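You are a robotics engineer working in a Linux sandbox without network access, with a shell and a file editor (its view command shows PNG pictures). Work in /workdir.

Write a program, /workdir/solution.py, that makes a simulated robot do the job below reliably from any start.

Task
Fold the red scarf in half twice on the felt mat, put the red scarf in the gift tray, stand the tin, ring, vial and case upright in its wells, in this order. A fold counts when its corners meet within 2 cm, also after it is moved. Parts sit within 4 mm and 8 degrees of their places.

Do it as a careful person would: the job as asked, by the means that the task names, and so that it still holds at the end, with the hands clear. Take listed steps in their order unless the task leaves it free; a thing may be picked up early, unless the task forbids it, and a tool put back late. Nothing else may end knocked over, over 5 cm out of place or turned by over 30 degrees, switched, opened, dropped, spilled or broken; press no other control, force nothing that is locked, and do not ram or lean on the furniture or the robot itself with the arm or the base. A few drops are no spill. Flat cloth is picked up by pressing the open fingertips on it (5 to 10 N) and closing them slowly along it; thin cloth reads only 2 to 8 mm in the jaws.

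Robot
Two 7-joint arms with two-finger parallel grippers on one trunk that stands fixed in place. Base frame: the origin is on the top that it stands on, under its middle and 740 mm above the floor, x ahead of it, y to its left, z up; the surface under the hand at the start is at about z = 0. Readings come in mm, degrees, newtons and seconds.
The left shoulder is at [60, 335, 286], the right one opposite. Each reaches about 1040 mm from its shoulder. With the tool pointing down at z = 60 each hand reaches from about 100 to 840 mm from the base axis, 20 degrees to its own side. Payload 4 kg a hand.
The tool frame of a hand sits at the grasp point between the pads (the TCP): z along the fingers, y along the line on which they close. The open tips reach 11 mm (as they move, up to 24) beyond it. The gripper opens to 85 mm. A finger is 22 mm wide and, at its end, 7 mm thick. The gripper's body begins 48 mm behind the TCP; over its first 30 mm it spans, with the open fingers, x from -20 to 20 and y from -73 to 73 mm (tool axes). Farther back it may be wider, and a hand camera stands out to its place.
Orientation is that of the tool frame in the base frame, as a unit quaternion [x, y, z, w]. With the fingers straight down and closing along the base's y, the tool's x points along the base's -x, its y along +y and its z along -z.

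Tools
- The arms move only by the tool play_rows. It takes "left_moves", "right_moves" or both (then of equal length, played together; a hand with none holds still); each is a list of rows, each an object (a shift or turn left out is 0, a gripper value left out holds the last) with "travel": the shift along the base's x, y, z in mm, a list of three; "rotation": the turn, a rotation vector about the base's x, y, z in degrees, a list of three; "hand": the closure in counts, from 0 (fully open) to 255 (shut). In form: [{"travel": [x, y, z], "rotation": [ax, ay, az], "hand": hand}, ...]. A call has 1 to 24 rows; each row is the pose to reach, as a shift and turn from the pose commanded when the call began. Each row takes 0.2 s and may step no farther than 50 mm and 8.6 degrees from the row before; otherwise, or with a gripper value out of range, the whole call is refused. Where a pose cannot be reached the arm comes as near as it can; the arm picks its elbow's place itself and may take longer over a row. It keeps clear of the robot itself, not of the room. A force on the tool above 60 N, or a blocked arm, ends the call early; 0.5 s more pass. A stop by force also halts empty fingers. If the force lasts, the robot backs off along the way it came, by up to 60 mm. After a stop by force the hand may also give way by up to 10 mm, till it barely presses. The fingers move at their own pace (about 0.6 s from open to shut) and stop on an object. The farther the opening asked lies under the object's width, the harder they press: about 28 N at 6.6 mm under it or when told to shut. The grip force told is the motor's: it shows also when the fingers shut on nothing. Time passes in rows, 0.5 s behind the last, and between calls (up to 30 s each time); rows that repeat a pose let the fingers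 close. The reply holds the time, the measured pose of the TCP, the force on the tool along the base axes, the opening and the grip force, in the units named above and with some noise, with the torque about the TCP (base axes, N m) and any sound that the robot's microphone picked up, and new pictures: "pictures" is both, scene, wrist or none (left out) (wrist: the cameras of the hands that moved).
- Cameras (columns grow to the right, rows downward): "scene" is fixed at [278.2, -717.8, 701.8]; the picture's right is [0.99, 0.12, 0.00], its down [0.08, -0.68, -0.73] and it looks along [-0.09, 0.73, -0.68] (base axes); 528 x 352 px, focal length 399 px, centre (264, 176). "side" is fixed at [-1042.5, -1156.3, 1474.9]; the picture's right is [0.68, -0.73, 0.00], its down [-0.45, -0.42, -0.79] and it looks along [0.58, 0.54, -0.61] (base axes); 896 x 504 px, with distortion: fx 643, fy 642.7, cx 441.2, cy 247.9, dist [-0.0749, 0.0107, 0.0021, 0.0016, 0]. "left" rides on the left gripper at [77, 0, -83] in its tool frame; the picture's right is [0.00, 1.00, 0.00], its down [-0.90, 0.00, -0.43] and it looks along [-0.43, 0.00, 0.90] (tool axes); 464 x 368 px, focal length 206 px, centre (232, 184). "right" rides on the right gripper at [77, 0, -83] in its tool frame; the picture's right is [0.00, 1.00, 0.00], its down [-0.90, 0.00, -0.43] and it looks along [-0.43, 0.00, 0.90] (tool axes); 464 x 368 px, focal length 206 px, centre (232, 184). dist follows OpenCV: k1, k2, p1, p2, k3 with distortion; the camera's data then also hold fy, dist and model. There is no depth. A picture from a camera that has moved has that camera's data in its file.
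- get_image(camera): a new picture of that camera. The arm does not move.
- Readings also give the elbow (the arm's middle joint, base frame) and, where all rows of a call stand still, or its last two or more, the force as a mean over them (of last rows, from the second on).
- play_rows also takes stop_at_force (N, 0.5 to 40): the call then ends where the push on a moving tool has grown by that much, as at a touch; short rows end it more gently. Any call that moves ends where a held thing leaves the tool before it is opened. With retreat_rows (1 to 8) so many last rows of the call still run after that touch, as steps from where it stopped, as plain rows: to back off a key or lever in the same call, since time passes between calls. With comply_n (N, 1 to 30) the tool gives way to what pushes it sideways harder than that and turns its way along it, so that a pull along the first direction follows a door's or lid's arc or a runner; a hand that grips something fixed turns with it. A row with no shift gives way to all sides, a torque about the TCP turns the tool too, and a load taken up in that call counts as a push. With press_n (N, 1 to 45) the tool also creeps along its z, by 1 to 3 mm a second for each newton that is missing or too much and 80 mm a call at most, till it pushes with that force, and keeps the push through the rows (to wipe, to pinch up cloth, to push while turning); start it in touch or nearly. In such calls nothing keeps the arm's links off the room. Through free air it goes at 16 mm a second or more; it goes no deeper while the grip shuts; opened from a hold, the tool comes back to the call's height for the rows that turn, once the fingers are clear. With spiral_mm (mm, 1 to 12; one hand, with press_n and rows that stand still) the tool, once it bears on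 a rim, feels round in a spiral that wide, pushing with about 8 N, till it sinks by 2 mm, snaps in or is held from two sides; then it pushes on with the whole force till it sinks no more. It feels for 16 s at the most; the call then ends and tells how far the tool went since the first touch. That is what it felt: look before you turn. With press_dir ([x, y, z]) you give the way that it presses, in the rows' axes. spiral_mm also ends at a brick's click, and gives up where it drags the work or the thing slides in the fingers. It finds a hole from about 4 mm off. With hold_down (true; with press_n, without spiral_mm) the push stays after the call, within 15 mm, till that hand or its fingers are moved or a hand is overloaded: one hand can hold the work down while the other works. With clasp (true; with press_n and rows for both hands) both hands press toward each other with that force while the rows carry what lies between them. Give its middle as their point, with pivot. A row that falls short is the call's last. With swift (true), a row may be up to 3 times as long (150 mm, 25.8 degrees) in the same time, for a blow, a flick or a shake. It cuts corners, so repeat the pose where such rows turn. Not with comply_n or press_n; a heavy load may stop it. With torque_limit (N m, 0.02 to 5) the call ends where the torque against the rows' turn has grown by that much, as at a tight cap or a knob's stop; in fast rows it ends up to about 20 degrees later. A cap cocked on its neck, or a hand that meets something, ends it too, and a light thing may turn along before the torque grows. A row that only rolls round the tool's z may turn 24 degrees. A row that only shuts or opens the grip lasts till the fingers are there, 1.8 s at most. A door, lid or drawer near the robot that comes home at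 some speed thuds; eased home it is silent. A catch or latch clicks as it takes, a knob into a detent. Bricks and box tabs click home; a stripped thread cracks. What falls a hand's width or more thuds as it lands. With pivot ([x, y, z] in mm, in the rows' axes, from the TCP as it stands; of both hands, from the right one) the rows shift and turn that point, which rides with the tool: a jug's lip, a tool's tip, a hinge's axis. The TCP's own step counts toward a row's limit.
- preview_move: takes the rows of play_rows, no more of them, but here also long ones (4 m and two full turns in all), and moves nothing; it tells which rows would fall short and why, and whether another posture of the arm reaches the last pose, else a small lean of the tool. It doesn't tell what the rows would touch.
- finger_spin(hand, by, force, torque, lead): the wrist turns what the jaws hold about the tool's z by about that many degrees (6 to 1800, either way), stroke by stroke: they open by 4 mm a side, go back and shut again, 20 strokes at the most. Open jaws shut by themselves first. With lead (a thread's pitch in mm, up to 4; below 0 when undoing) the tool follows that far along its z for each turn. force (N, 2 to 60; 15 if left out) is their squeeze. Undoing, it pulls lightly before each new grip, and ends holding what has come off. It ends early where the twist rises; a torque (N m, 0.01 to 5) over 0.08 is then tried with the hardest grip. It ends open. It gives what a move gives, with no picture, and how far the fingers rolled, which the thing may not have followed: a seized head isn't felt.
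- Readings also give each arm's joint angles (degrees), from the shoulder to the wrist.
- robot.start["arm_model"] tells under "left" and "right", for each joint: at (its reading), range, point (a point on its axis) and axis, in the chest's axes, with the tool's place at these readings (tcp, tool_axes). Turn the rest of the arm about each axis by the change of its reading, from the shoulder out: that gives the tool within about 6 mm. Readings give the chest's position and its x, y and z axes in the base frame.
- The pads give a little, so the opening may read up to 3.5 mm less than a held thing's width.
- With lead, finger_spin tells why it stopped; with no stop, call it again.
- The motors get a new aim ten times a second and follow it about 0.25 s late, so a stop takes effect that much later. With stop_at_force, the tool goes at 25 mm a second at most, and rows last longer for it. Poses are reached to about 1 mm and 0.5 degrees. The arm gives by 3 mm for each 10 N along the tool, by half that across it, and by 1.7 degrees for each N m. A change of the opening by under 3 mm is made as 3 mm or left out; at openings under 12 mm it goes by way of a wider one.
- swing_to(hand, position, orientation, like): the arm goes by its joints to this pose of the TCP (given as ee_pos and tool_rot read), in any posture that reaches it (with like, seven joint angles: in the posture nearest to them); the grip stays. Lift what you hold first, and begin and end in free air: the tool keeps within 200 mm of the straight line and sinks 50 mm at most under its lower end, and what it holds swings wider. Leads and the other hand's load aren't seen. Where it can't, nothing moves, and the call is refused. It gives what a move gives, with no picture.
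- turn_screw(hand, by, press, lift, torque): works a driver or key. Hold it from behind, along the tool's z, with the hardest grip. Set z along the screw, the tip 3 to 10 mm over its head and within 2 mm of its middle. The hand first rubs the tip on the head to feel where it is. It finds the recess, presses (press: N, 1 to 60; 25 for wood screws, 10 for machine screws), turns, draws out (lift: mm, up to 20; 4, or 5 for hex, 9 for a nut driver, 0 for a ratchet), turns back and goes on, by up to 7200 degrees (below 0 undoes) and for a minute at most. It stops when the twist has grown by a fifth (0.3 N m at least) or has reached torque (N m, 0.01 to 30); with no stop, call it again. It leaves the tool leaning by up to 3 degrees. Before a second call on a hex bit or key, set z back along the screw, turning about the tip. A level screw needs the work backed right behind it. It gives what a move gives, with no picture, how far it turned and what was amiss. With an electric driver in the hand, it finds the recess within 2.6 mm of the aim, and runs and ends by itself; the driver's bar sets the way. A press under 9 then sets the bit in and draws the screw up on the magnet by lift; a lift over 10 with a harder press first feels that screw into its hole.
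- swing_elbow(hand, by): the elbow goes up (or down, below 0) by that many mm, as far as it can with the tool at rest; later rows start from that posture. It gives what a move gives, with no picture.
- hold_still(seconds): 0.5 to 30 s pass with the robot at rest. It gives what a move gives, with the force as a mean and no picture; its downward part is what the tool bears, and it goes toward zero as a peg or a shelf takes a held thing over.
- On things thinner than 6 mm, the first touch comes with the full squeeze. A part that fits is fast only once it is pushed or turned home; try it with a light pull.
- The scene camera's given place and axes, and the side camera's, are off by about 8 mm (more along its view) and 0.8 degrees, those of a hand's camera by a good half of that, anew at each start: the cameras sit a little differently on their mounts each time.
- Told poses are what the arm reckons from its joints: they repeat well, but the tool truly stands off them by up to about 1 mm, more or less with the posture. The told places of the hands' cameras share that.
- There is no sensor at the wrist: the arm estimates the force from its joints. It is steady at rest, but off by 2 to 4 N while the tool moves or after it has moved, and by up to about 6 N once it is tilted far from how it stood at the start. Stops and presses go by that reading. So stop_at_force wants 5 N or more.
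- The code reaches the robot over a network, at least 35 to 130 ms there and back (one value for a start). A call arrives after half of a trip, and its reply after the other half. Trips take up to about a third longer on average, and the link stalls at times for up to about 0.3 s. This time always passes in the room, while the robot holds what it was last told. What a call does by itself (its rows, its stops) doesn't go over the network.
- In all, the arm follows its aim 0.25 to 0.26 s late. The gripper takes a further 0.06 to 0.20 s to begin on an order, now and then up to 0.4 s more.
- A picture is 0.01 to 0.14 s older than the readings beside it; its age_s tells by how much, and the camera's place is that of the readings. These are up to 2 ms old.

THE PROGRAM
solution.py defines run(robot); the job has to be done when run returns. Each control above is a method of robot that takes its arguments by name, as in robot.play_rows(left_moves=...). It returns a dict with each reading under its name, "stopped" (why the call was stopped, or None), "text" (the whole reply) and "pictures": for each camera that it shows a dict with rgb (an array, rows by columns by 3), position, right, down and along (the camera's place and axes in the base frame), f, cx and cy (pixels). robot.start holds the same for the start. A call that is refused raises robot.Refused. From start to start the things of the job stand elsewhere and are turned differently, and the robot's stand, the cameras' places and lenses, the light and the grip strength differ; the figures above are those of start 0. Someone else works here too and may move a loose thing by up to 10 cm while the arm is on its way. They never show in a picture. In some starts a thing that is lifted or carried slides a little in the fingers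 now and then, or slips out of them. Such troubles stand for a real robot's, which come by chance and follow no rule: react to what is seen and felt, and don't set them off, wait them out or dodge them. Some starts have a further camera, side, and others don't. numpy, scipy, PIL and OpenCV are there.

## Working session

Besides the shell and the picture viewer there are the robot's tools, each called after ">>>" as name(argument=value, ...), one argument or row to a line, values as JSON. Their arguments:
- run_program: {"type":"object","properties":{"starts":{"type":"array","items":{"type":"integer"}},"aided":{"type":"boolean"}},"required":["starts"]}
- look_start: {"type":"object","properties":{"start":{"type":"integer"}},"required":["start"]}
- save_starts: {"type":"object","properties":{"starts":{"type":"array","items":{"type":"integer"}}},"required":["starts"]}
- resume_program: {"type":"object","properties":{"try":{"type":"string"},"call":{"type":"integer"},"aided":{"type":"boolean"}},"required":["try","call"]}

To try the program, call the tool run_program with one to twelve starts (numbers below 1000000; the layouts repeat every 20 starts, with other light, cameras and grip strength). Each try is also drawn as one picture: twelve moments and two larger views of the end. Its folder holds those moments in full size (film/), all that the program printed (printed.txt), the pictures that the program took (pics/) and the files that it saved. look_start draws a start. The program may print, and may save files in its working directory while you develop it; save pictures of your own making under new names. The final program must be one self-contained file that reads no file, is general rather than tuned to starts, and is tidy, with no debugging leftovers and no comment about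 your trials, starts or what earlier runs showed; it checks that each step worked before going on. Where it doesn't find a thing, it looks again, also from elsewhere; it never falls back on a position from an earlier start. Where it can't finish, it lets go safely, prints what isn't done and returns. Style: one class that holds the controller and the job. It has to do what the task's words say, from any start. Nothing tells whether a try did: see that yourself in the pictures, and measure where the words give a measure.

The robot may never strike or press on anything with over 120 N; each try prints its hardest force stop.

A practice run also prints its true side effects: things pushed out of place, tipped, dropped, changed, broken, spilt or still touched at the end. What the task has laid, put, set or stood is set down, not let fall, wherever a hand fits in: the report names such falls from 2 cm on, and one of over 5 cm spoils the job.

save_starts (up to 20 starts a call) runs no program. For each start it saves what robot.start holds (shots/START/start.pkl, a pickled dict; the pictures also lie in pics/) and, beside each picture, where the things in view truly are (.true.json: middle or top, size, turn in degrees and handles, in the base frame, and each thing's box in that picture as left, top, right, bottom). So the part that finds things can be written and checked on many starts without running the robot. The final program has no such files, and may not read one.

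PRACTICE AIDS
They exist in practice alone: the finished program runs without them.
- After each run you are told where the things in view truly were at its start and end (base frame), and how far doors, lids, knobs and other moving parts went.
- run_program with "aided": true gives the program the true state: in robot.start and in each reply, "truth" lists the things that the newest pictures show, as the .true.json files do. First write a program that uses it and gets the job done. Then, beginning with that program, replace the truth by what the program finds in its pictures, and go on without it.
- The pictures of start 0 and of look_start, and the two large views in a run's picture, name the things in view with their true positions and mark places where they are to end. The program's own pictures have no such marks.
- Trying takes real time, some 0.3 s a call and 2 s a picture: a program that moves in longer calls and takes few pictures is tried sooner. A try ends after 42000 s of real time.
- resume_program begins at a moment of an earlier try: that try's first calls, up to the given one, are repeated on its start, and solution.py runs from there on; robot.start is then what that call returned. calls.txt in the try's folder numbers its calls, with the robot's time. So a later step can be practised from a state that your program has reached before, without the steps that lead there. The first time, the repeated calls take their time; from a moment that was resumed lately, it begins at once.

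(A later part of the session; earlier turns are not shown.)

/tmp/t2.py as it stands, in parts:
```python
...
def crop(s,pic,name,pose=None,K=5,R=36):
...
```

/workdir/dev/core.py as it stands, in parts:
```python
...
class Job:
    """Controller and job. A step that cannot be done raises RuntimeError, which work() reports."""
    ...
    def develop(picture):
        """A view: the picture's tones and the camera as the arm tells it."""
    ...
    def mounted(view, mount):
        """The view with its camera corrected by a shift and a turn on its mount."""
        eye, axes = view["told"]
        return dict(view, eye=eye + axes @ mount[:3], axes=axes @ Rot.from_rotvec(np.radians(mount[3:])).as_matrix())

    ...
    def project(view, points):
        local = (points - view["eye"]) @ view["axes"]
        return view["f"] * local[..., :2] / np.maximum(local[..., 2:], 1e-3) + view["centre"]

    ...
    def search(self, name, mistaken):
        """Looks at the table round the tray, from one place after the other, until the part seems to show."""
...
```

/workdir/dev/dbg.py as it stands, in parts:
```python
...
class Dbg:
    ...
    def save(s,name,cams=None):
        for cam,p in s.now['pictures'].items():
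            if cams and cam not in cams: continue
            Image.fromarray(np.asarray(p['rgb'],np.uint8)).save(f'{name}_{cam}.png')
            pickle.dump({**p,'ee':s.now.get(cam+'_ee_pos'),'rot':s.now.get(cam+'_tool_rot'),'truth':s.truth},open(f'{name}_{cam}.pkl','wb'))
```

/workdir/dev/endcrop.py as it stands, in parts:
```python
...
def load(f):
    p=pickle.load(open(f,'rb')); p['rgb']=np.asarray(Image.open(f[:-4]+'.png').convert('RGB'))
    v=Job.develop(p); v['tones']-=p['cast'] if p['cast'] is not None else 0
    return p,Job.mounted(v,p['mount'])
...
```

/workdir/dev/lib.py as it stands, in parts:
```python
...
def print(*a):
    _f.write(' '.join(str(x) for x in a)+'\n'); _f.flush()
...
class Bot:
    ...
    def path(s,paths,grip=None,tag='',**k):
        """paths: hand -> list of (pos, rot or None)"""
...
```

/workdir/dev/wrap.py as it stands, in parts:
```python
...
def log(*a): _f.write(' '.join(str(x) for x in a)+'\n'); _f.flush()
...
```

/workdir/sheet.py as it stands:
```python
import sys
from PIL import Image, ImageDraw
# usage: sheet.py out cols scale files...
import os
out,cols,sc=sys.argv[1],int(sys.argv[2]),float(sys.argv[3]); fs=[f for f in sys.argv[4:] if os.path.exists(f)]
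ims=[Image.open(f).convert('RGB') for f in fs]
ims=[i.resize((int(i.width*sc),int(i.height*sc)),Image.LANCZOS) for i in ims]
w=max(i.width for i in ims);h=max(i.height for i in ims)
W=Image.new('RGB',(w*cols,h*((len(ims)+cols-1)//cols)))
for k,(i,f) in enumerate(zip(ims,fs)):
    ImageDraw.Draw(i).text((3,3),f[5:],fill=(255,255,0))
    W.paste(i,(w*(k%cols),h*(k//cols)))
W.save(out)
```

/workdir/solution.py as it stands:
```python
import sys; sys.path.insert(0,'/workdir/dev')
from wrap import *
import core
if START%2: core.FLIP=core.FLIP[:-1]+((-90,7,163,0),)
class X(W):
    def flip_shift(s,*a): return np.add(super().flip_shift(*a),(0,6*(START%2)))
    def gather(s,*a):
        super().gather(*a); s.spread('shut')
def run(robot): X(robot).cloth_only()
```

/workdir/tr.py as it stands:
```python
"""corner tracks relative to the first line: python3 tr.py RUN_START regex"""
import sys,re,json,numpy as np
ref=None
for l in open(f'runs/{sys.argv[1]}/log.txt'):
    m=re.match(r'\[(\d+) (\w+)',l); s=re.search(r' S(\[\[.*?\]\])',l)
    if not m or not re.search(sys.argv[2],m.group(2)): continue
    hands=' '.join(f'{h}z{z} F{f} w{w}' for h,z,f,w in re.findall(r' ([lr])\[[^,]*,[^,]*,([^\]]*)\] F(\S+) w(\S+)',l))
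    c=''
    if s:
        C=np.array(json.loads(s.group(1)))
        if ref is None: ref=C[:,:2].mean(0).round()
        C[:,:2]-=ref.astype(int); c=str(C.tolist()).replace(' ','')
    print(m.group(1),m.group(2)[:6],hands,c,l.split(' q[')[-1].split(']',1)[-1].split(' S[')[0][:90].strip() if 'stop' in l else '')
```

```bash
cd /workdir; python3 cs.py 216 shut lifted; echo; python3 tr.py 216_start266 'gather|take|stow|release|crease|squeeze|shut'; echo; python3 tr.py 216_start276 'fold_again|gather|take|stow|release|crease'; ls runs/216_start266 runs/216_start276
```

```text
266 s20 l5.4 r6.5 [160,159,161,163][-3,3][-2,3]
    flip [[-1,-6],[0,4],[2,0],[-1,2]] z4 =11
    shut [[-2,-9],[3,6],[4,2],[-4,0]] z5 =16
    lifted 0.00 w2.4,2.0 [[-2,-10],[2,6],[2,2],[-2,1]] z4 =16 bay[-72,74,-74,133] -> [[10,-75],[-6,69],[-16,70],[10,-63]] z27 ==148 FAIL the scarf does not lie inside the tray's bay
267 s28 l5.0 r5.6 [158,159,154,159][-1,4][5,6]
    flip [[4,0],[0,1],[-2,-6],[-2,4]] z6 =10
    shut [[6,0],[-1,2],[-3,-6],[-3,4]] z6 =12
    lifted 0.00 w2.4,1.9 [[10,2],[0,1],[-6,-9],[-2,5]] z5 =19 bay[-70,84,-85,94] -> [[7,-2],[5,6],[-8,-10],[-5,4]] z9 ==21
268 s21 l5.8 r5.1 [158,161,160,162][-4,5][1,5]
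    flip [[2,-3],[0,4],[-2,-1],[0,1]] z4 =7
    shut [[-2,-6],[3,6],[1,1],[-2,0]] z4 =13
    lifted 0.00 w2.1,2.1 [[0,-4],[2,6],[0,0],[-2,-1]] z5 =10 bay[-71,80,-81,101] -> [[-1,-6],[4,8],[1,0],[-5,-2]] z13 ==14
271 s28 l4.5 r6.9 [161,161,160,161][0,4][1,4]
    flip [[2,-5],[0,3],[-1,-2],[0,3]] z4 =8
    shut [[-2,-7],[2,5],[0,0],[-2,2]] z4 =13
    lifted 0.00 w1.5,2.1 [[3,-4],[1,4],[-1,-1],[-2,2]] z4 =8 bay[-72,83,-85,96] -> [[6,-2],[1,3],[-2,-3],[-4,1]] z6 ==10
272 s17 l6.8 r8.0 [159,142,152,160][-1,6][-10,6]
    flip [[23,-3],[-21,11],[-16,-6],[14,-1]] z15 =46
    shut [[16,-4],[-18,12],[-10,-6],[12,-2]] z32 =44
    lifted 0.00 w2.1,2.1 [[19,-3],[-22,11],[-11,-6],[13,-1]] z21 =44 bay[-73,73,-83,102] -> [[-2,-5],[8,13],[0,-3],[-6,-4]] z27 ==23
273 s27 l3.5 r6.8 [159,151,161,162][-3,0][-10,3]
    flip [[5,-4],[-4,6],[3,2],[-4,-4]] z12 =16
    shut [[6,-2],[-4,6],[0,0],[-3,-4]] z12 =16
    lifted 0.00 w2.0,2.0 [[8,-1],[-5,4],[0,-1],[-2,-2]] z11 =16 bay[-70,87,-84,96] -> [[7,-2],[-2,6],[-2,-2],[-3,-2]] z15 ==17
275 s30 l6.2 r4.3 [160,161,159,162][-2,5][2,4]
    flip [[2,-3],[1,5],[1,0],[-5,-3]] z5 =10
    shut [[0,-5],[4,8],[1,0],[-6,-4]] z5 =16
    lifted 0.00 w2.1,2.1 [[-1,-5],[4,8],[1,0],[-5,-4]] z4 =15 bay[-72,83,-80,104] -> [[-1,-6],[8,12],[1,0],[-8,-4]] z7 ==23
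276 s18 l5.3 r2.3 r1.6 r9.6 [153,140,140,155][-2,5][0,5]
    flip [[6,0],[-2,2],[-7,-6],[2,4]] z5 =15 -> [[7,1],[-2,1],[-7,-7],[2,4]] z5 ==16 FAIL the hands cannot get at the scarf's crease
278 s18 l6.3 r3.9 [156,160,160,163][-7,7][0,6]
    flip [[0,-6],[0,7],[-1,1],[0,-2]] z5 =13
    shut [[-2,-9],[2,8],[0,2],[0,0]] z4 =18
    lifted 0.00 w2.0,2.0 [[0,-5],[3,6],[-1,-1],[-1,0]] z5 =12 bay[-66,86,-88,92] -> [[0,-6],[8,9],[-4,-3],[-5,0]] z6 ==17
279 s25 l4.4 r5.4 [159,145,149,159][0,3][-4,4]
    flip [[6,-1],[-2,4],[-2,0],[-4,-4]] z4 =10
    shut [[4,-3],[-1,4],[-1,1],[-1,-3]] z4 =9
    lifted 0.00 w2.1,2.1 [[7,0],[-2,4],[-3,0],[-2,-2]] z4 =10 bay[-73,71,-84,96] -> [[3,-3],[2,7],[-2,-1],[-3,-3]] z20 ==19
282 s20 l5.9 r5.2 [159,161,162,162][-3,4][-1,5]
    flip [[1,-7],[0,5],[0,0],[0,3]] z4 =12
    shut [[-3,-10],[3,7],[1,1],[-1,2]] z4 =18
    lifted 0.00 w2.4,2.0 [[1,-7],[6,10],[-4,-4],[-4,1]] z5 =18 bay[-79,82,-87,94] -> [[1,-6],[9,10],[-6,-6],[-3,2]] z6 ==21
289 s29 l6.1 r7.3 [159,161,161,162][-3,3][0,3]
    flip [[0,-5],[2,6],[3,3],[-5,-5]] z4 =13
    shut [[-2,-7],[4,8],[3,4],[-6,-5]] z5 =16
    lifted 0.00 w1.9,1.9 [[-2,-6],[6,8],[4,4],[-8,-6]] z4 =18 bay[-78,82,-75,111] -> [[-1,-8],[6,10],[2,2],[-6,-4]] z8 ==20
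median [ 1.9 -5.6  4.8  8.5 -2.1 -2.4 -4.5 -2.  19.5] spreads [10, 14, 16, 17, 17, 19, 20, 21, 21, 23, 23, 148]

31 squeez lz28.1 F[-4,2,27] w14.5 rz28.0 F[-2,-1,26] w16.3 [[-173,179,3],[-166,-181,3],[170,-180,3],[169,181,3]] 
35 squeez lz27.8 F[-1,0,8] w3.2 rz28.2 F[-1,-1,6] w4.1 [[-165,183,3],[-166,-177,3],[164,-179,3],[162,181,3]] 
36 shut lz27.7 F[-2,1,8] w1.5 rz28.1 F[0,0,6] w1.5 [[-164,183,3],[-163,-177,3],[162,-180,3],[162,180,3]] 
51 crease lz130.6 F[0,-1,-1] w21.6  
52 crease lz199.9 F[1,0,-2] w21.6  
55 gather rz123.9 F[0,1,-1] w62.1  
56 gather lz125.5 F[2,1,0] w61.5  
57 gather lz25.5 F[1,0,-1] w61.5 rz23.4 F[0,0,0] w62.1 [[71,-71,4],[71,-60,3],[73,-64,4],[70,-63,4]] 
58 gather lz24.3 F[0,0,9] w63.6 rz22.0 F[-1,0,8] w63.2 [[71,-71,4],[71,-60,3],[73,-64,4],[70,-63,4]] 
59 gather lz29.9 F[-1,0,6] w7.1 rz28.6 F[-4,-1,11] w7.1 [[66,-71,5],[71,-57,3],[72,-60,4],[65,-63,4]] 
60 shut lz29.9 F[1,0,6] w2.4 rz28.7 F[-3,0,10] w2.0 [[66,-72,5],[71,-57,3],[72,-61,4],[64,-63,4]] 
61 take_e lz80.6 F[1,0,0] w2.4 rz80.7 F[0,-1,-2] w2.0 [[59,-65,4],[62,-49,3],[63,-53,4],[58,-54,4]] 
62 take_e rz80.3 F[0,-1,-2] w2.0  
63 stow_s lz208.1 F[0,0,0] w2.4 rz209.6 F[1,0,-2] w2.0 [[-17,-63,62],[-46,3,6],[-47,-3,11],[-13,-51,60]] 
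64 stow_s lz205.9 F[1,0,-1] w2.4 rz208.5 F[-1,0,0] w2.0 [[95,-459,61],[-1,-318,24],[4,-311,32],[100,-447,60]] 
65 stow_s lz206.1 F[1,0,0] w2.4 rz208.8 F[0,0,-2] w2.0 [[84,-456,61],[-1,-318,24],[4,-311,33],[90,-444,59]] 
66 stow_s lz36.2 F[0,-1,-1] w2.4 rz36.3 F[0,0,0] w2.0 [[-37,-460,4],[-53,-315,28],[-63,-314,20],[-37,-447,4]] 
67 releas lz35.6 F[1,0,-1] w31.6 rz36.1 F[1,-1,0] w31.6 [[-36,-461,4],[-52,-316,27],[-62,-315,19],[-36,-448,4]] 
68 releas lz106.4 F[0,-1,0] w31.6 rz107.1 F[0,-1,-1] w31.6 [[-36,-460,4],[-52,-316,27],[-62,-315,19],[-36,-448,4]] 
69 stow_s lz148.9 F[0,0,-2] w31.6  
71 stow_s rz219.6 F[0,0,-1] w85.2  
72 stow_s rz219.3 F[0,0,-1] w85.2  

58 fold_a rz35.2 F[0,1,2] w25.6 [[6,182,3],[-7,-178,3],[-7,-182,4],[8,177,4]] 
59 fold_a rz110.7 F[-2,0,0] w25.6  
62 fold_a rz240.3 F[0,-1,2] w85.1 [[6,182,3],[-7,-178,3],[-7,-182,4],[8,178,4]] 
63 fold_a lz140.0 F[0,1,1] w1.5 [[59,-9,3],[-3,-173,3],[-3,-178,4],[47,-16,3]] 
64 fold_a lz38.4 F[1,1,-1] w1.5 [[2,-175,5],[-3,-173,3],[-8,-181,4],[0,-170,4]] 
65 fold_a lz38.3 F[-1,0,-1] w11.6 [[4,-174,5],[-3,-173,3],[-8,-181,4],[1,-170,4]] 
66 fold_a lz49.9 F[0,1,-2] w11.6 [[5,-174,5],[-3,-173,3],[-8,-181,4],[1,-170,4]] 
67 fold_a lz50.0 F[0,1,0] w21.7  
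68 fold_a lz110.5 F[0,2,-1] w21.7  
69 crease lz129.8 F[0,2,-3] w21.7  
70 crease lz200.3 F[0,-1,-1] w21.7  
73 gather rz122.6 F[-2,0,1] w62.3  
74 gather lz124.8 F[0,1,-2] w61.6  
75 gather lz36.6 F[-2,2,1] w61.6 rz24.2 F[0,2,1] w62.3 [[6,-173,5],[-3,-173,3],[-8,-181,4],[1,-170,4]] 
runs/216_start266:
calls.txt
film
film.png
log.txt
pics
printed.txt
solution.py
v006_survey_left.pkl
v006_survey_left.png
v007_survey_right.pkl
v007_survey_right.png
v010_study_scarf_left.pkl
v010_study_scarf_left.png
v012_study_scarf_left.pkl
v012_study_scarf_left.png
v014_study_scarf_left.pkl
v014_study_scarf_left.png
v016_study_scarf_left.pkl
v016_study_scarf_left.png
v019_study_scarf_right.pkl
v019_study_scarf_right.png
v021_study_scarf_right.pkl
v021_study_scarf_right.png
v023_study_scarf_right.pkl
v023_study_scarf_right.png
v025_study_scarf_right.pkl
v025_study_scarf_right.png
v033_ridge_left.pkl
v033_ridge_left.png
v034_ridge_right.pkl
v034_ridge_right.png
v043_outline_from_right.pkl
v043_outline_from_right.png
v054_outline_from_right.pkl
v054_outline_from_right.png
v062_take_edge_right.pkl
v062_take_edge_right.png
v072_stow_scarf_right.pkl
v072_stow_scarf_right.png

runs/216_start276:
calls.txt
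film
film.png
log.txt
pics
printed.txt
solution.py
v006_survey_left.pkl
v006_survey_left.png
v007_survey_right.pkl
v007_survey_right.png
v010_study_scarf_left.pkl
v010_study_scarf_left.png
v012_study_scarf_left.pkl
v012_study_scarf_left.png
v014_study_scarf_left.pkl
v014_study_scarf_left.png
v016_study_scarf_left.pkl
v016_study_scarf_left.png
v019_study_scarf_right.pkl
v019_study_scarf_right.png
v021_study_scarf_right.pkl
v021_study_scarf_right.png
v023_study_scarf_right.pkl
v023_study_scarf_right.png
v025_study_scarf_right.pkl
v025_study_scarf_right.png
v033_ridge_left.pkl
v033_ridge_left.png
v034_ridge_right.pkl
v034_ridge_right.png
v045_ridge_right.pkl
v045_ridge_right.png
v052_ridge_right.pkl
v052_ridge_right.png
v061_outline_from_right.pkl
v061_outline_from_right.png
v072_outline_from_right.pkl
v072_outline_from_right.png
```

```bash
cd /workdir; grep -E '^\[(73|74|75|76) ' runs/216_start276/log.txt | cut -c1-700; echo; grep -E '^\[(5[5-9]|6[0-3]) ' runs/216_start266/log.txt | cut -c1-420; python3 sheet.py t1.png 3 1 runs/216_start266/v054_outline_from_right.png runs/216_start266/v062_take_edge_right.png runs/216_start266/v072_stow_scarf_right.png runs/216_start268/v062_take_edge_right.png runs/216_start282/v062_take_edge_right.png runs/216_start276/v072_outline_from_right.png
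```

```text
[73 gather ] r3 t=151.9 r[312.5,68.7,122.6] F[-2,0,1] w62.3 g0 q[67,33,12,99,-7,48,-142]
[74 gather ] r3 t=154.3 l[295.2,286.9,124.8] F[0,1,-2] w61.6 g0 q[-69,32,-74,139,23,30,69]
[75 gather ] r8 t=158.0 l[298.4,246.2,36.6] F[-2,2,1] w61.6 g0 q[-51,75,-86,145,87,56,-3] r[313.2,109.7,24.2] F[0,2,1] w62.3 g0 q[68,46,11,95,-10,38,-143] S[[463,98,5],[454,98,3],[449,90,4],[458,101,4]] top25 op0.24 left hand out of reach, approached as far as the arm can: row 7 (row 7: joint 4 at its end (1 is at the shoulder); short by 10.0 mm and 0.0 degrees)
[76 let_go ] r5 t=159.0 l[298.5,246.2,36.7] F[-1,1,0] w85.1 g0 q[-51,74,-86,145,86,56,-3] S[[463,98,5],[454,98,3],[449,90,4],[458,101,4]] top26 op0.24

[55 gather ] r3 t=115.2 r[318.9,-143.0,123.9] F[0,1,-1] w62.1 g0 q[21,19,-20,126,13,35,-140]
[56 gather ] r2 t=116.9 l[298.5,66.5,125.5] F[2,1,0] w61.5 g0 q[-11,31,-62,132,42,22,8]
[57 gather ] r4 t=118.9 l[298.2,26.7,25.5] F[1,0,-1] w61.5 g0 q[32,37,-12,133,60,-7,-11] r[318.7,-104.0,23.4] F[0,0,0] w62.1 g0 q[35,35,-9,127,22,17,-153] S[[473,-119,4],[473,-108,3],[475,-112,4],[472,-111,4]] top26 op0.25
[58 gather ] r8 t=120.2 l[297.6,26.5,24.3] F[0,0,9] w63.6 g4 q[33,37,-12,133,59,-7,-10] r[318.6,-104.0,22.0] F[-1,0,8] w63.2 g2 q[35,35,-9,127,22,17,-153] S[[473,-119,4],[473,-108,3],[475,-112,4],[472,-111,4]] top25 op0.25
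[59 gather ] r36 t=123.4 l[325.4,28.7,29.9] F[-1,0,6] w7.1 g0 q[20,39,-25,129,64,2,-10] r[345.3,-103.2,28.6] F[-4,-1,11] w7.1 g0 q[32,36,-10,124,21,20,-150] S[[468,-119,5],[473,-105,3],[474,-108,4],[467,-111,4]] top32 op0.2
[60 shut ] r11 t=124.4 l[326.2,28.7,29.9] F[1,0,6] w2.4 g18 q[21,39,-24,129,64,1,-11] r[345.0,-103.2,28.7] F[-3,0,10] w2.0 g18 q[32,36,-10,124,21,20,-150] S[[468,-120,5],[473,-105,3],[474,-109,4],[466,-111,4]] top32 op0.2
[61 take_edge ] r16 t=125.7 l[335.2,30.0,80.6] F[1,0,0] w2.4 g19 q[4,37,-46,126,51,17,-7] r[356.9,-104.7,80.7] F[0,-1,-2] w2.0 g18 q[23,31,-19,117,18,35,-136] S[[461,-113,4],[464,-97,3],[465,-101,4],[460,-102,4]] top80 op0.18
[62 take_edge ] r9 t=126.4 r[356.6,-104.7,80.3] F[0,-1,-2] w2.0 g18 q[23,31,-19,117,18,35,-136]
[63 stow_scarf ] r22 t=128.3 l[355.9,30.2,208.1] F[0,0,0] w2.4 g18 q[-16,32,-74,113,32,44,9] r[376.4,-104.6,209.6] F[1,0,-2] w2.0 g17 q[16,19,-25,105,10,58,-126] S[[385,-111,62],[356,-45,6],[355,-51,11],[389,-99,60]] top208 op0.09
```

View /workdir/t1.png

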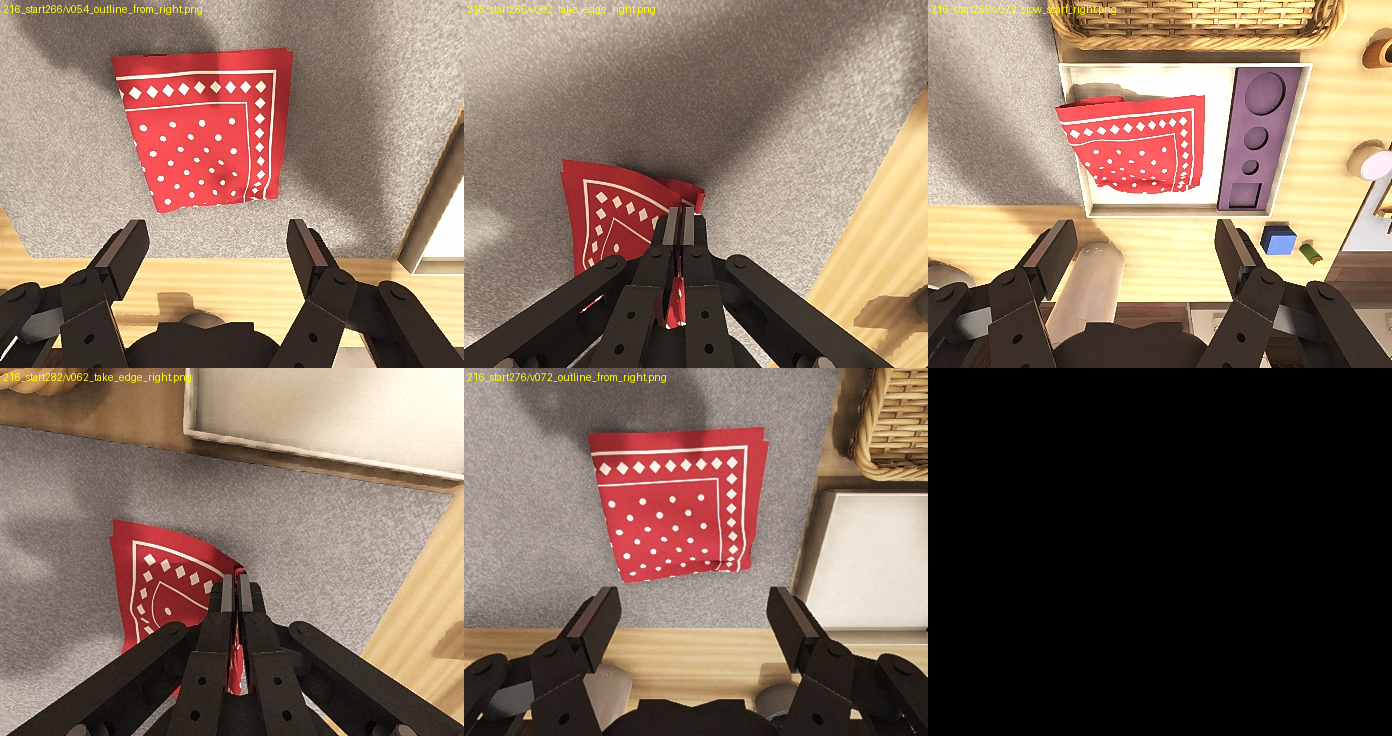

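```bash
cd /workdir; python3 cs.py 215 | grep -E '^[0-9]'; python3 cs.py 214 | grep -E '^[0-9]'
```

```text
246 s35 l4.9 r4.9 [161,145,158,161][0,-1][-13,-1]
247 s27 l6.4 r6.0 [161,158,157,163][-2,4][1,5]
248 s28 l4.3 r5.0 [157,159,160,160][-3,3][-1,5]
251 s20 l7.9 r6.7 [148,162,162,157][-9,6][0,6]
252 s28 l5.2 r6.7 [159,162,163,162][-3,3][-1,4]
253 s16 l8.5 r4.0 [161,159,160,159][2,3][-1,3]
255 s20 l18.7 r5.3 [160,143,154,163][-3,1][-11,1]
256 s22 l5.4 r5.3 [149,155,157,155][-6,6][-2,6]
258 s18 l4.8 r5.7 [158,159,159,158][0,4][0,4]
259 s28 l6.8 r5.8 [146,161,160,158][-12,7][1,9]
262 s16 l6.4 r3.4 [161,158,160,162][-1,3][-2,4]
269 s29 l6.8 r4.6 [147,161,158,154][-7,8][3,8]
226 s30 l6.8 r0.7 r-0.3 r5.0 [159,141,155,161][-2,0][-14,0]
227 s25 l8.8 r0.5 r8.4 [149,134,167,160][-11,-5][-33,-2]
228 s21 l5.2 r3.2 [162,155,162,161][1,1][-7,1]
231 s28 l5.3 r2.5 [160,151,167,160][0,-3][-16,-3]
232 s19 l5.0 r0.5 r6.1 [159,135,165,161][-2,-7][-30,-4]
233 s18 l9.4 r0.5 r4.8 [149,130,166,157][-8,-6][-36,-4]
235 s33 l8.1 r4.6 [150,157,158,161][-11,7][-1,7]
236 s29 l6.1 r0.9 r5.6 [159,145,164,162][-3,-3][-19,-3]
238 s25 l3.8 r3.7 [163,157,160,164][-1,2][-3,3] FAIL the scarf slipped out of the fingers
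239 s19 l4.2 r0.8 r7.5 [160,132,167,163][-3,-8][-35,-7]
242 s29 l9.1 r3.1 [121,158,160,152][-31,5][-2,5]
249 s18 l8.1 r0.7 r1.7 r7.5 [148,144,156,150][-2,4][-12,3]
```

```bash
cd /workdir; cat > /tmp/a.py <<'E'
import glob,numpy as np,cv2,pickle,re
from PIL import Image,ImageDraw
fs=sorted(glob.glob('runs/21[456]_start*/v*_take_edge_right.png'))
ims=[]
for f in fs:
    im=Image.open(f).crop((150,130,310,290)); ImageDraw.Draw(im).text((2,2),f.split('/')[1].replace('start','')+f.split('/')[2][1:4],fill=(0,0,255)); ims.append(im)
n=9; W=Image.new('RGB',(160*n,160*((len(ims)+n-1)//n)))
for i,im in enumerate(ims): W.paste(im,(160*(i%n),160*(i//n)))
W.save('t1.png'); print(len(ims))
E
python3 /tmp/a.py
```

```text
34
```

View /workdir/t1.png

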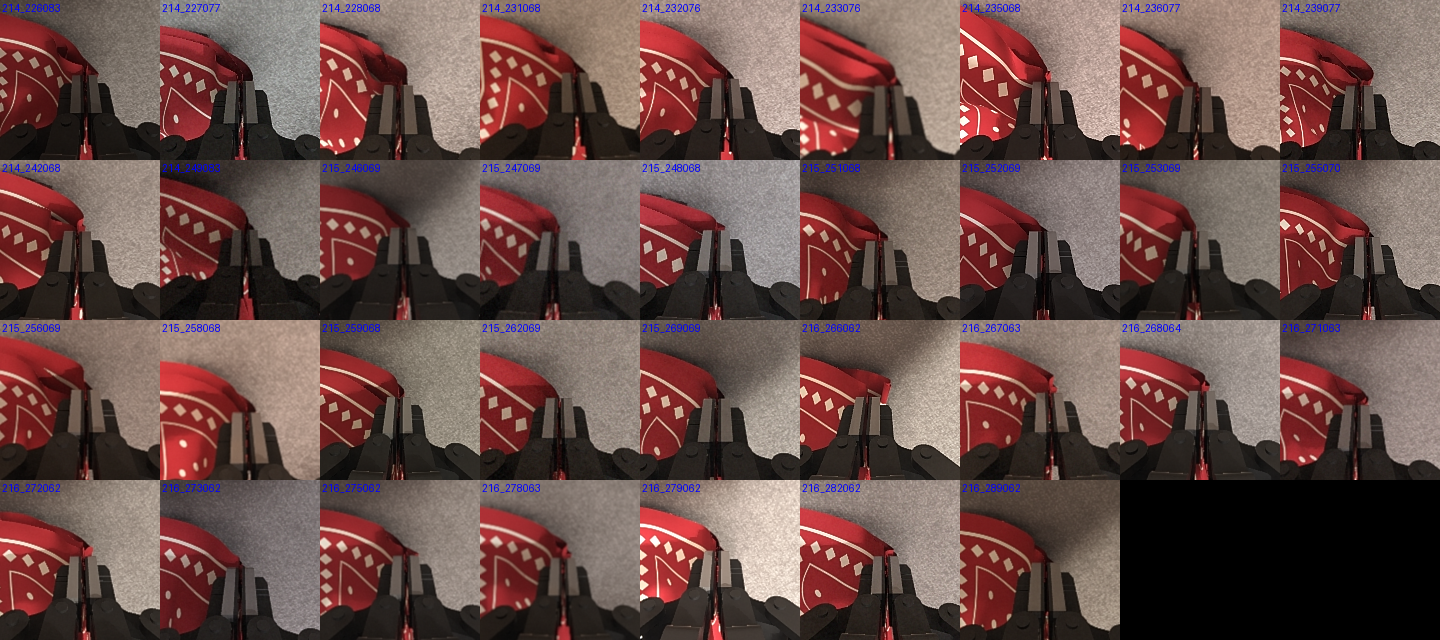

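```bash
cd /workdir; cat > pairs.py <<'E'
"""C1-C2 | C0-C3 | C3-C2 by stage"""
import sys,glob,re,json,numpy as np
A={}
for f in sorted(glob.glob(f'runs/{sys.argv[1]}_start*/log.txt'),key=lambda f:int(re.findall(r'start(\d+)',f)[0])):
    st=int(re.findall(r'start(\d+)',f)[0]); row=[[],[],[]]; ex=''; mx=''
    for l in open(f):
        if not l.startswith('R '): continue
        w=l.split()
        if w[1]=='var': ex+=f' s{float(w[2]):.0f}'
        if w[1]=='ridge' and float(w[3])<=2.3: ex+=' '+w[2][0]+'!'
        if w[1]=='lay1': ex+=' '+w[4]+w[5]
        if w[1]=='FAIL': mx+=' FAIL '+l[20:].strip()
        m=re.search(r'(\[\[.*?\]\]) z (\S+) max (\d+)',l)
        if m:
            C=np.array(json.loads(m.group(1))); D=[C[1]-C[2],C[0]-C[3],C[3]-C[2]]
            for r,d in zip(row,D): r.append(f'{d[0]},{d[1]}')
            A.setdefault((st%int((sys.argv[2:]or[1])[0]),w[1]),[]).append(np.ravel(D))
            z=json.loads(m.group(2))
            mx+=f' {m.group(3)}'+(f'(z{int(np.argmax(z))}={max(z)})' if max(z)>9 else '')
    print(st,ex,'|',' | '.join(' '.join(r) for r in row),'|',mx)
for k,v in sorted(A.items(),key=lambda kv:kv[0][0]): print(k,np.median(v,0).round(1).tolist())
E
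python3 pairs.py 215; python3 pairs.py 216 2; python3 pairs.py 213; diff <(sed -n '/def gather/,/def red_share/p' dev/p3_cloth.py) <(sed -n '/def gather/,/def red_share/p' runs/215_start246/solution.py) | head -5; cat runs/215_start246/solution.py
```

```text
246  s35 [0,-1][-13,-1] | -8,0 -9,0 -8,0 -4,4 0,8 | 7,2 10,3 11,3 13,5 14,1 | 0,-1 -1,-1 -2,-1 -1,1 0,2 |  15 18 18 16 15(z0=15)
247  s27 [-2,4][1,5] | 1,4 0,5 1,4 0,4 1,6 | 1,-4 4,-2 4,-3 8,0 8,-1 | -1,-2 -2,-1 -7,-3 -4,0 -8,-1 |  10 8 11 8 11
248  s28 [-3,3][-1,5] | 2,6 1,6 1,6 2,4 1,8 | 0,-6 5,-2 3,-3 6,0 5,-4 | 2,4 1,4 -8,2 -8,2 -7,6 |  9 6 10 10 9(z1=13)
251  s20 [-9,6][0,6] | 1,6 0,6 2,8 3,7 5,10 | -2,-10 0,-9 -2,-11 0,-10 4,-6 | 3,8 4,9 -2,8 -2,9 -1,10 |  10 9 13 10 10
252  s28 [-3,3][-1,4] | 0,4 0,4 4,5 2,4 1,5 | 3,-5 1,-4 0,-7 4,-2 2,-6 | -3,3 -3,2 -10,1 -9,4 -7,6 |  6 6 18 11 9
253  s16 [2,3][-1,3] | 0,6 0,6 0,6 1,6 4,7 | 6,-4 6,-3 3,-7 4,-5 4,-10 | -3,11 -3,10 -13,9 -13,12 -12,15 |  11 10 16 18 19
255  s20 [-3,1][-11,1] | -6,3 -6,2 -4,3 -6,3 -5,5 | 12,3 12,3 12,2 18,4 22,4 | 0,3 1,3 0,1 -2,4 0,4 |  18 19 17 24 27
256  s22 [-6,6][-2,6] | 1,10 2,10 4,10 6,12 11,20 | 11,6 11,8 8,5 18,5 14,3 | 2,12 2,13 -14,8 -16,8 -14,11 |  24(z0=11) 30(z0=21) 33(z0=34) 21 29(z0=28)
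258  s18 [0,4][0,4] | 2,6 1,5 1,5 2,6 4,9 | 6,3 6,5 5,2 6,4 12,8 | 4,9 3,9 -1,7 0,8 0,7 |  21(z0=17) 22(z0=17) 17(z0=17) 19(z0=17) 23(z0=18)
259  s28 [-12,7][1,9] | 2,10 2,10 4,11 2,8 1,8 | -7,-2 -6,1 -8,-3 -1,1 -1,-4 | 3,12 2,11 -6,10 -5,15 -4,20 |  17(z0=17) 18(z0=17) 24(z0=18) 21(z0=16) 21(z0=18)
262  s16 [-1,3][-2,4] | -2,4 0,4 0,4 0,4 2,5 | 6,-2 5,0 -1,-4 1,-2 1,-4 | -6,-1 -5,-2 -16,-4 -17,-2 -13,1 |  7 7 21 18 16
269  s29 [-7,8][3,8] | 2,9 3,8 4,8 6,8 8,10 | 2,-10 4,-9 6,-8 5,-8 4,-12 | 6,13 4,11 -15,4 -15,8 -14,10 |  14 12 19 21 21
(0, 'flip') [1.0, 6.0, 4.5, -3.0, 1.0, 6.0]
(0, 'lifted') [1.0, 5.5, 5.0, -2.0, -3.0, 4.0]
(0, 'tray') [1.5, 8.0, 4.5, -4.0, -7.0, 6.5]
266  s20 [-3,3][-2,3] | -2,4 -1,4 0,4 10,-1 | 0,-8 2,-9 0,-11 0,-12 | -3,2 -8,-2 -4,-1 26,-133 |  11 16 16 148(z1=27) FAIL the scarf does not lie inside the tray's bay
267  s28 [-1,4][5,6] | 2,7 2,8 6,10 13,16 | 6,-4 9,-4 12,-3 12,-6 | 0,10 0,10 4,14 3,14 |  10 12 19 21
268  s21 [-4,5][1,5] | 2,5 2,5 2,6 3,8 | 2,-4 0,-6 2,-3 4,-4 | 2,2 -3,-1 -2,-1 -6,-2 |  7 13 10 14(z0=13)
271  s28 [0,4][1,4] | 1,5 2,5 2,5 3,6 | 2,-8 0,-9 5,-6 10,-3 | 1,5 -2,2 -1,3 -2,4 |  8 13 8 10
272  s17 [-1,6][-10,6] | -5,17 -8,18 -11,17 8,16 | 9,-2 4,-2 6,-2 4,-1 | 30,5 22,4 24,5 -6,-1 |  46(z2=15) 44(z0=32) 44(z0=21) 23(z0=27)
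273  s27 [-3,0][-10,3] | -7,4 -4,6 -5,5 0,8 | 9,0 9,2 10,1 10,0 | -7,-6 -3,-4 -2,-1 -1,0 |  16(z0=12) 16(z0=12) 16(z0=11) 17(z0=15)
275  s30 [-2,5][2,4] | 0,5 3,8 3,8 7,12 | 7,0 6,-1 4,-1 7,-2 | -6,-3 -7,-4 -6,-4 -9,-4 |  10 16 15 23
276  s18 r! r! [-2,5][0,5] | 5,8 5,8 | 4,-4 5,-3 | 9,10 9,11 |  15 16 FAIL the hands cannot get at the scarf's crease
278  s18 [-7,7][0,6] | 1,6 2,6 4,7 12,12 | 0,-4 -2,-9 1,-5 5,-6 | 1,-3 0,-2 0,1 -1,3 |  13 18 12 17
279  s25 [0,3][-4,4] | 0,4 0,3 1,4 4,8 | 10,3 5,0 9,2 6,0 | -2,-4 0,-4 1,-2 -1,-2 |  10 9 10 19(z0=20)
282  s20 [-3,4][-1,5] | 0,5 2,6 10,14 15,16 | 1,-10 -2,-12 5,-8 4,-8 | 0,3 -2,1 0,5 3,8 |  12 18 18 21
289  s29 [-3,3][0,3] | -1,3 1,4 2,4 4,8 | 5,0 4,-2 6,0 5,-4 | -8,-8 -9,-9 -12,-10 -8,-6 |  13 16 18 20
(0, 'flip') [0.5, 5.5, 1.5, -4.0, 1.5, 2.5]
(0, 'shut') [2.0, 6.0, 0.0, -9.0, -2.0, -1.0]
(0, 'lifted') [2.0, 7.0, 2.0, -5.0, 0.0, 1.0]
(0, 'tray') [9.0, 10.0, 4.0, -5.0, 1.0, 1.0]
(1, 'flip') [0.0, 4.5, 6.5, 0.0, -4.0, -3.5]
(1, 'shut') [1.5, 5.5, 5.5, -1.5, -2.5, -4.0]
(1, 'lifted') [2.0, 5.0, 7.5, -0.5, -1.5, -1.5]
(1, 'tray') [4.0, 8.0, 8.5, -2.5, -1.5, -1.0]
220  s28 [-9,7][1,6] | 2,7 4,9 3,10 3,14 9,14 9,15 | 5,-3 -1,-10 -2,-8 -6,-9 4,-5 4,-5 | -3,4 -1,3 0,6 32,7 0,9 1,9 |  7 17 13 36(z3=70) 17(z0=11) 18
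221  s29 [-5,6][4,8] | 5,7 6,10 6,12 8,12 10,16 10,16 | 1,-7 3,-9 5,-4 -12,-8 7,-4 9,-2 | 5,8 0,4 -2,5 18,14 2,10 2,9 |  10(z0=10) 16 13 24(z0=70) 19(z0=12) 19
222  s23 [-7,7][2,8] | 4,8 4,10 5,11 -4,18 14,20 14,18 | 4,-5 4,-7 3,-7 6,-10 2,-12 4,-10 | 4,7 0,4 0,5 -2,8 4,12 4,12 |  9 13 13 31(z0=77) 24(z0=11) 23
223  s30 [-4,7][5,7] | 6,8 7,10 10,13 6,18 17,18 17,18 | 4,-6 6,-8 3,-8 14,-21 6,-6 6,-5 | 7,11 0,5 3,9 34,20 0,10 2,9 |  13 13 16 57(z0=84) 25 25
224  s16 [-9,7][0,7] | 0,7 1,7 1,9 -4,14 4,13 4,13 | -1,-7 -1,-13 0,-8 -4,-3 -2,-6 -2,-6 | 3,13 1,9 0,11 12,15 -1,12 -1,11 |  14 13 12 21(z0=67) 14 14
229  s23 [-2,4][2,5] | 2,4 3,5 3,6 -13,10 -44,52 -40,57 | 8,2 3,-2 2,-1 2,0 8,4 7,4 | -6,-1 -7,-3 -7,-2 4,2 -6,0 -5,1 |  9 13 14(z0=20) 25(z3=67) 68(z0=11) 70(z0=10)
(0, 'flip') [3.0, 7.0, 4.0, -5.5, 3.5, 7.5]
(0, 'lifted') [4.0, 10.0, 3.0, -8.0, 0.0, 5.0]
(0, 'held') [-0.5, 14.0, -1.0, -8.5, 15.0, 11.0]
(0, 'laid') [9.5, 17.0, 5.0, -5.5, 0.0, 10.0]
(0, 'tray') [9.5, 17.0, 5.0, -5.0, 1.5, 9.0]
1,39c1,5
<     def gather(self, ends, angle, depth):
<         """At each end, one fingertip pins the layers so far in from the edge and the other pushes the edge up to it."""
<         def jaws(side, width, above=0.0):
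<             tip = np.r_[ends[side] + self.turned([depth - width / 2, 0], angle), MAT + 2.5 + above + APART[side] / 6]
import sys; sys.path.insert(0,'/workdir/dev')
from wrap import *
SKEW['left']=(-1.,1.)[START%2]
class X(W):
    def gather(s,side,*a):
        super().gather(side,*a); s.spread('lifted '+side)
    def release(s,*a):
        super().release(*a)
def run(robot): X(robot).cloth_only()
```

```bash
cd /workdir
cat > /tmp/a.py <<'E'
import glob,numpy as np,cv2,pickle,re,sys
sys.path.insert(0,'dev')
from PIL import Image,ImageDraw
from core import Job
ims=[]
for r in '216_start272 216_start279 216_start273 216_start268 215_start256 215_start258 215_start259 215_start246 216_start271 216_start282'.split():
    f=sorted(glob.glob(f'runs/{r}/v*_stow_scarf_right.png'))[-1]; p=pickle.load(open(f[:-3]+'pkl','rb')); p['rgb']=np.array(Image.open(f))
    v=Job.mounted(Job.develop(p),p['mount']); C=np.array(p['truth']['red scarf']['own_corners']); c=Job.project(v,C.mean(0))
    im=Image.open(f).crop((int(c[0])-50,int(c[1])-25,int(c[0])+20,int(c[1])+45)).resize((280,280),Image.BICUBIC); ImageDraw.Draw(im).text((2,2),r+str(C[:,2].round()),fill=(0,0,255)); ims.append(im)
n=5; W=Image.new('RGB',(280*n,280*((len(ims)+n-1)//n)))
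for i,im in enumerate(ims): W.paste(im,(280*(i%n),280*(i//n)))
W.save('t1.png')
E
python3 /tmp/a.py; python3 tr.py 216_start279 'take|stow|release' | cut -c1-200;  python3 tr.py 216_start268 'take|stow|release' | cut -c1-200; grep -n -A22 'def smooth\|def pat' dev/final_209.py | head -60
```

```text
61 take_e lz79.8 F[0,0,-1] w2.1 rz80.9 F[0,1,0] w2.1 [[7,0,4],[-2,4,3],[-2,0,4],[-2,-2,4]] 
62 take_e rz81.3 F[1,1,1] w2.1 [[8,0,4],[-1,4,3],[-2,0,4],[-1,-2,4]] 
63 stow_s lz207.7 F[-2,-1,-2] w2.1 rz209.2 F[0,0,1] w2.1 [[-41,-1,67],[-77,3,62],[-60,-3,64],[-44,-3,71]] 
64 stow_s lz207.5 F[0,-1,0] w2.1 rz208.1 F[1,0,2] w2.1 [[23,-386,66],[-13,-375,62],[3,-384,64],[18,-387,70]] 
65 stow_s lz208.0 F[0,-1,0] w2.1 rz208.3 F[1,0,2] w2.1 [[21,-385,66],[-15,-374,62],[1,-383,63],[18,-386,71]] 
66 stow_s lz35.1 F[1,1,0] w2.1 rz35.5 F[1,1,0] w2.1 [[-140,-392,30],[-139,-381,4],[-144,-390,8],[-145,-391,24]] 
67 releas lz35.4 F[-1,1,0] w32.3 rz36.4 F[0,1,1] w31.9 [[-139,-394,23],[-140,-384,4],[-144,-392,5],[-145,-394,15]] 
68 releas lz105.8 F[0,1,0] w32.3 rz105.9 F[0,1,1] w31.9 [[-139,-394,20],[-140,-384,4],[-144,-392,5],[-145,-394,15]] 
69 stow_s lz149.2 F[1,1,-1] w32.3  
71 stow_s rz221.0 F[1,0,1] w85.3  
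72 stow_s rz219.9 F[1,1,1] w85.3  
63 take_e lz80.4 F[-1,-2,0] w2.1 rz79.7 F[1,1,-2] w2.1 [[0,-4,5],[2,6,4],[0,0,4],[-3,-1,4]] 
64 take_e rz79.8 F[1,1,-1] w2.1 [[-1,-4,5],[2,6,4],[0,0,4],[-3,-1,4]] 
65 stow_s lz207.8 F[1,-3,-2] w2.1 rz208.5 F[0,0,-1] w2.1 [[-57,-7,63],[-88,6,48],[-86,-1,51],[-86,-2,57]] 
66 stow_s lz207.4 F[0,-2,1] w2.1 rz209.0 F[2,-1,-1] w2.1 [[58,-275,64],[31,-259,50],[31,-265,53],[30,-266,58]] 
67 stow_s lz207.8 F[1,-3,0] w2.1 rz209.0 F[2,-1,-1] w2.1 [[51,-274,63],[24,-258,49],[25,-264,52],[25,-266,58]] 
68 stow_s lz36.3 F[2,-5,1] w2.1 rz36.8 F[1,0,-1] w2.1 [[-98,-276,17],[-91,-262,9],[-94,-269,9],[-101,-273,15]] 
69 releas lz35.8 F[1,-4,0] w31.9 rz37.0 F[1,-1,0] w31.5 [[-95,-274,13],[-90,-261,9],[-93,-268,9],[-99,-271,10]] 
70 releas lz105.6 F[0,-2,0] w31.9 rz107.0 F[0,0,-2] w31.5 [[-95,-274,13],[-90,-261,9],[-93,-268,8],[-99,-271,10]] 
71 stow_s lz149.9 F[0,-2,1] w31.9  
73 stow_s rz220.0 F[2,0,-1] w85.1  
74 stow_s rz220.0 F[2,0,-1] w85.1  
877:    def pat(self, stroke, square):
878-        """Tips the standing corners over with the shut fingertips."""
879-        _, rot = self.leaning("right", stroke[2] + self.tip(0) * UP, square)
880-        path = [self.fingertips(point, rot) for point in stroke]
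881-        if not (self.move({"right": path[:1]}, grip=0.0) and self.move({"right": path[1:]}, step=12.0)):
882-            raise RuntimeError("the fingers cannot lay the scarf's corner down")
883-
884:    def smooth(self, point, square):
885-        """Pins the scarf down near its open corner with one fingertip and strokes the corner flat with the other."""
886-        _, rot = self.leaning("right", point + self.tip(0) * UP, square, toward=square)
887-        ahead = np.r_[self.heading(square - 90), 0]
888-        path = [self.fingertips(point + run * ahead + z * UP, rot) for run, z in ((12, 45), (5, 20), (0, 0))]
889-        if not (self.move({"right": path[:1]}, grip=0.0) and self.move({"right": path[1:]}, step=8.0)):
890-            raise RuntimeError("the fingers cannot smooth the scarf's corner")
891-        self.press({"right": [{}] * 4}, 4.0)
892-        self.press({"right": [{"hand": self.counts(w),
893-                               "travel": (rot.apply(UP) * (self.tip(0) - self.tip(w)) - ahead * w / 2).tolist()}
894-                              for w in np.linspace(0, 40, 7)[1:]]}, 4.0)
895-        self.move({"right": [self.pos("right") + 50 * UP]}, step=12.0)
896-        self.rise("right", 130.0)
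897-
898-    # ------------------------------------------------------------------ handling the parts
899-
900-    def well(self, name):
901-        return self.insert[:2] + self.turned([PARTS[name][2], 0], self.insert[5])
902-
903-    def study_wells(self):
904-        """Measures the insert from two sides and notes which parts stand in their wells. Gives the views."""
905-        for _ in range(3):
906-            self.rise("right", 130.0)
```

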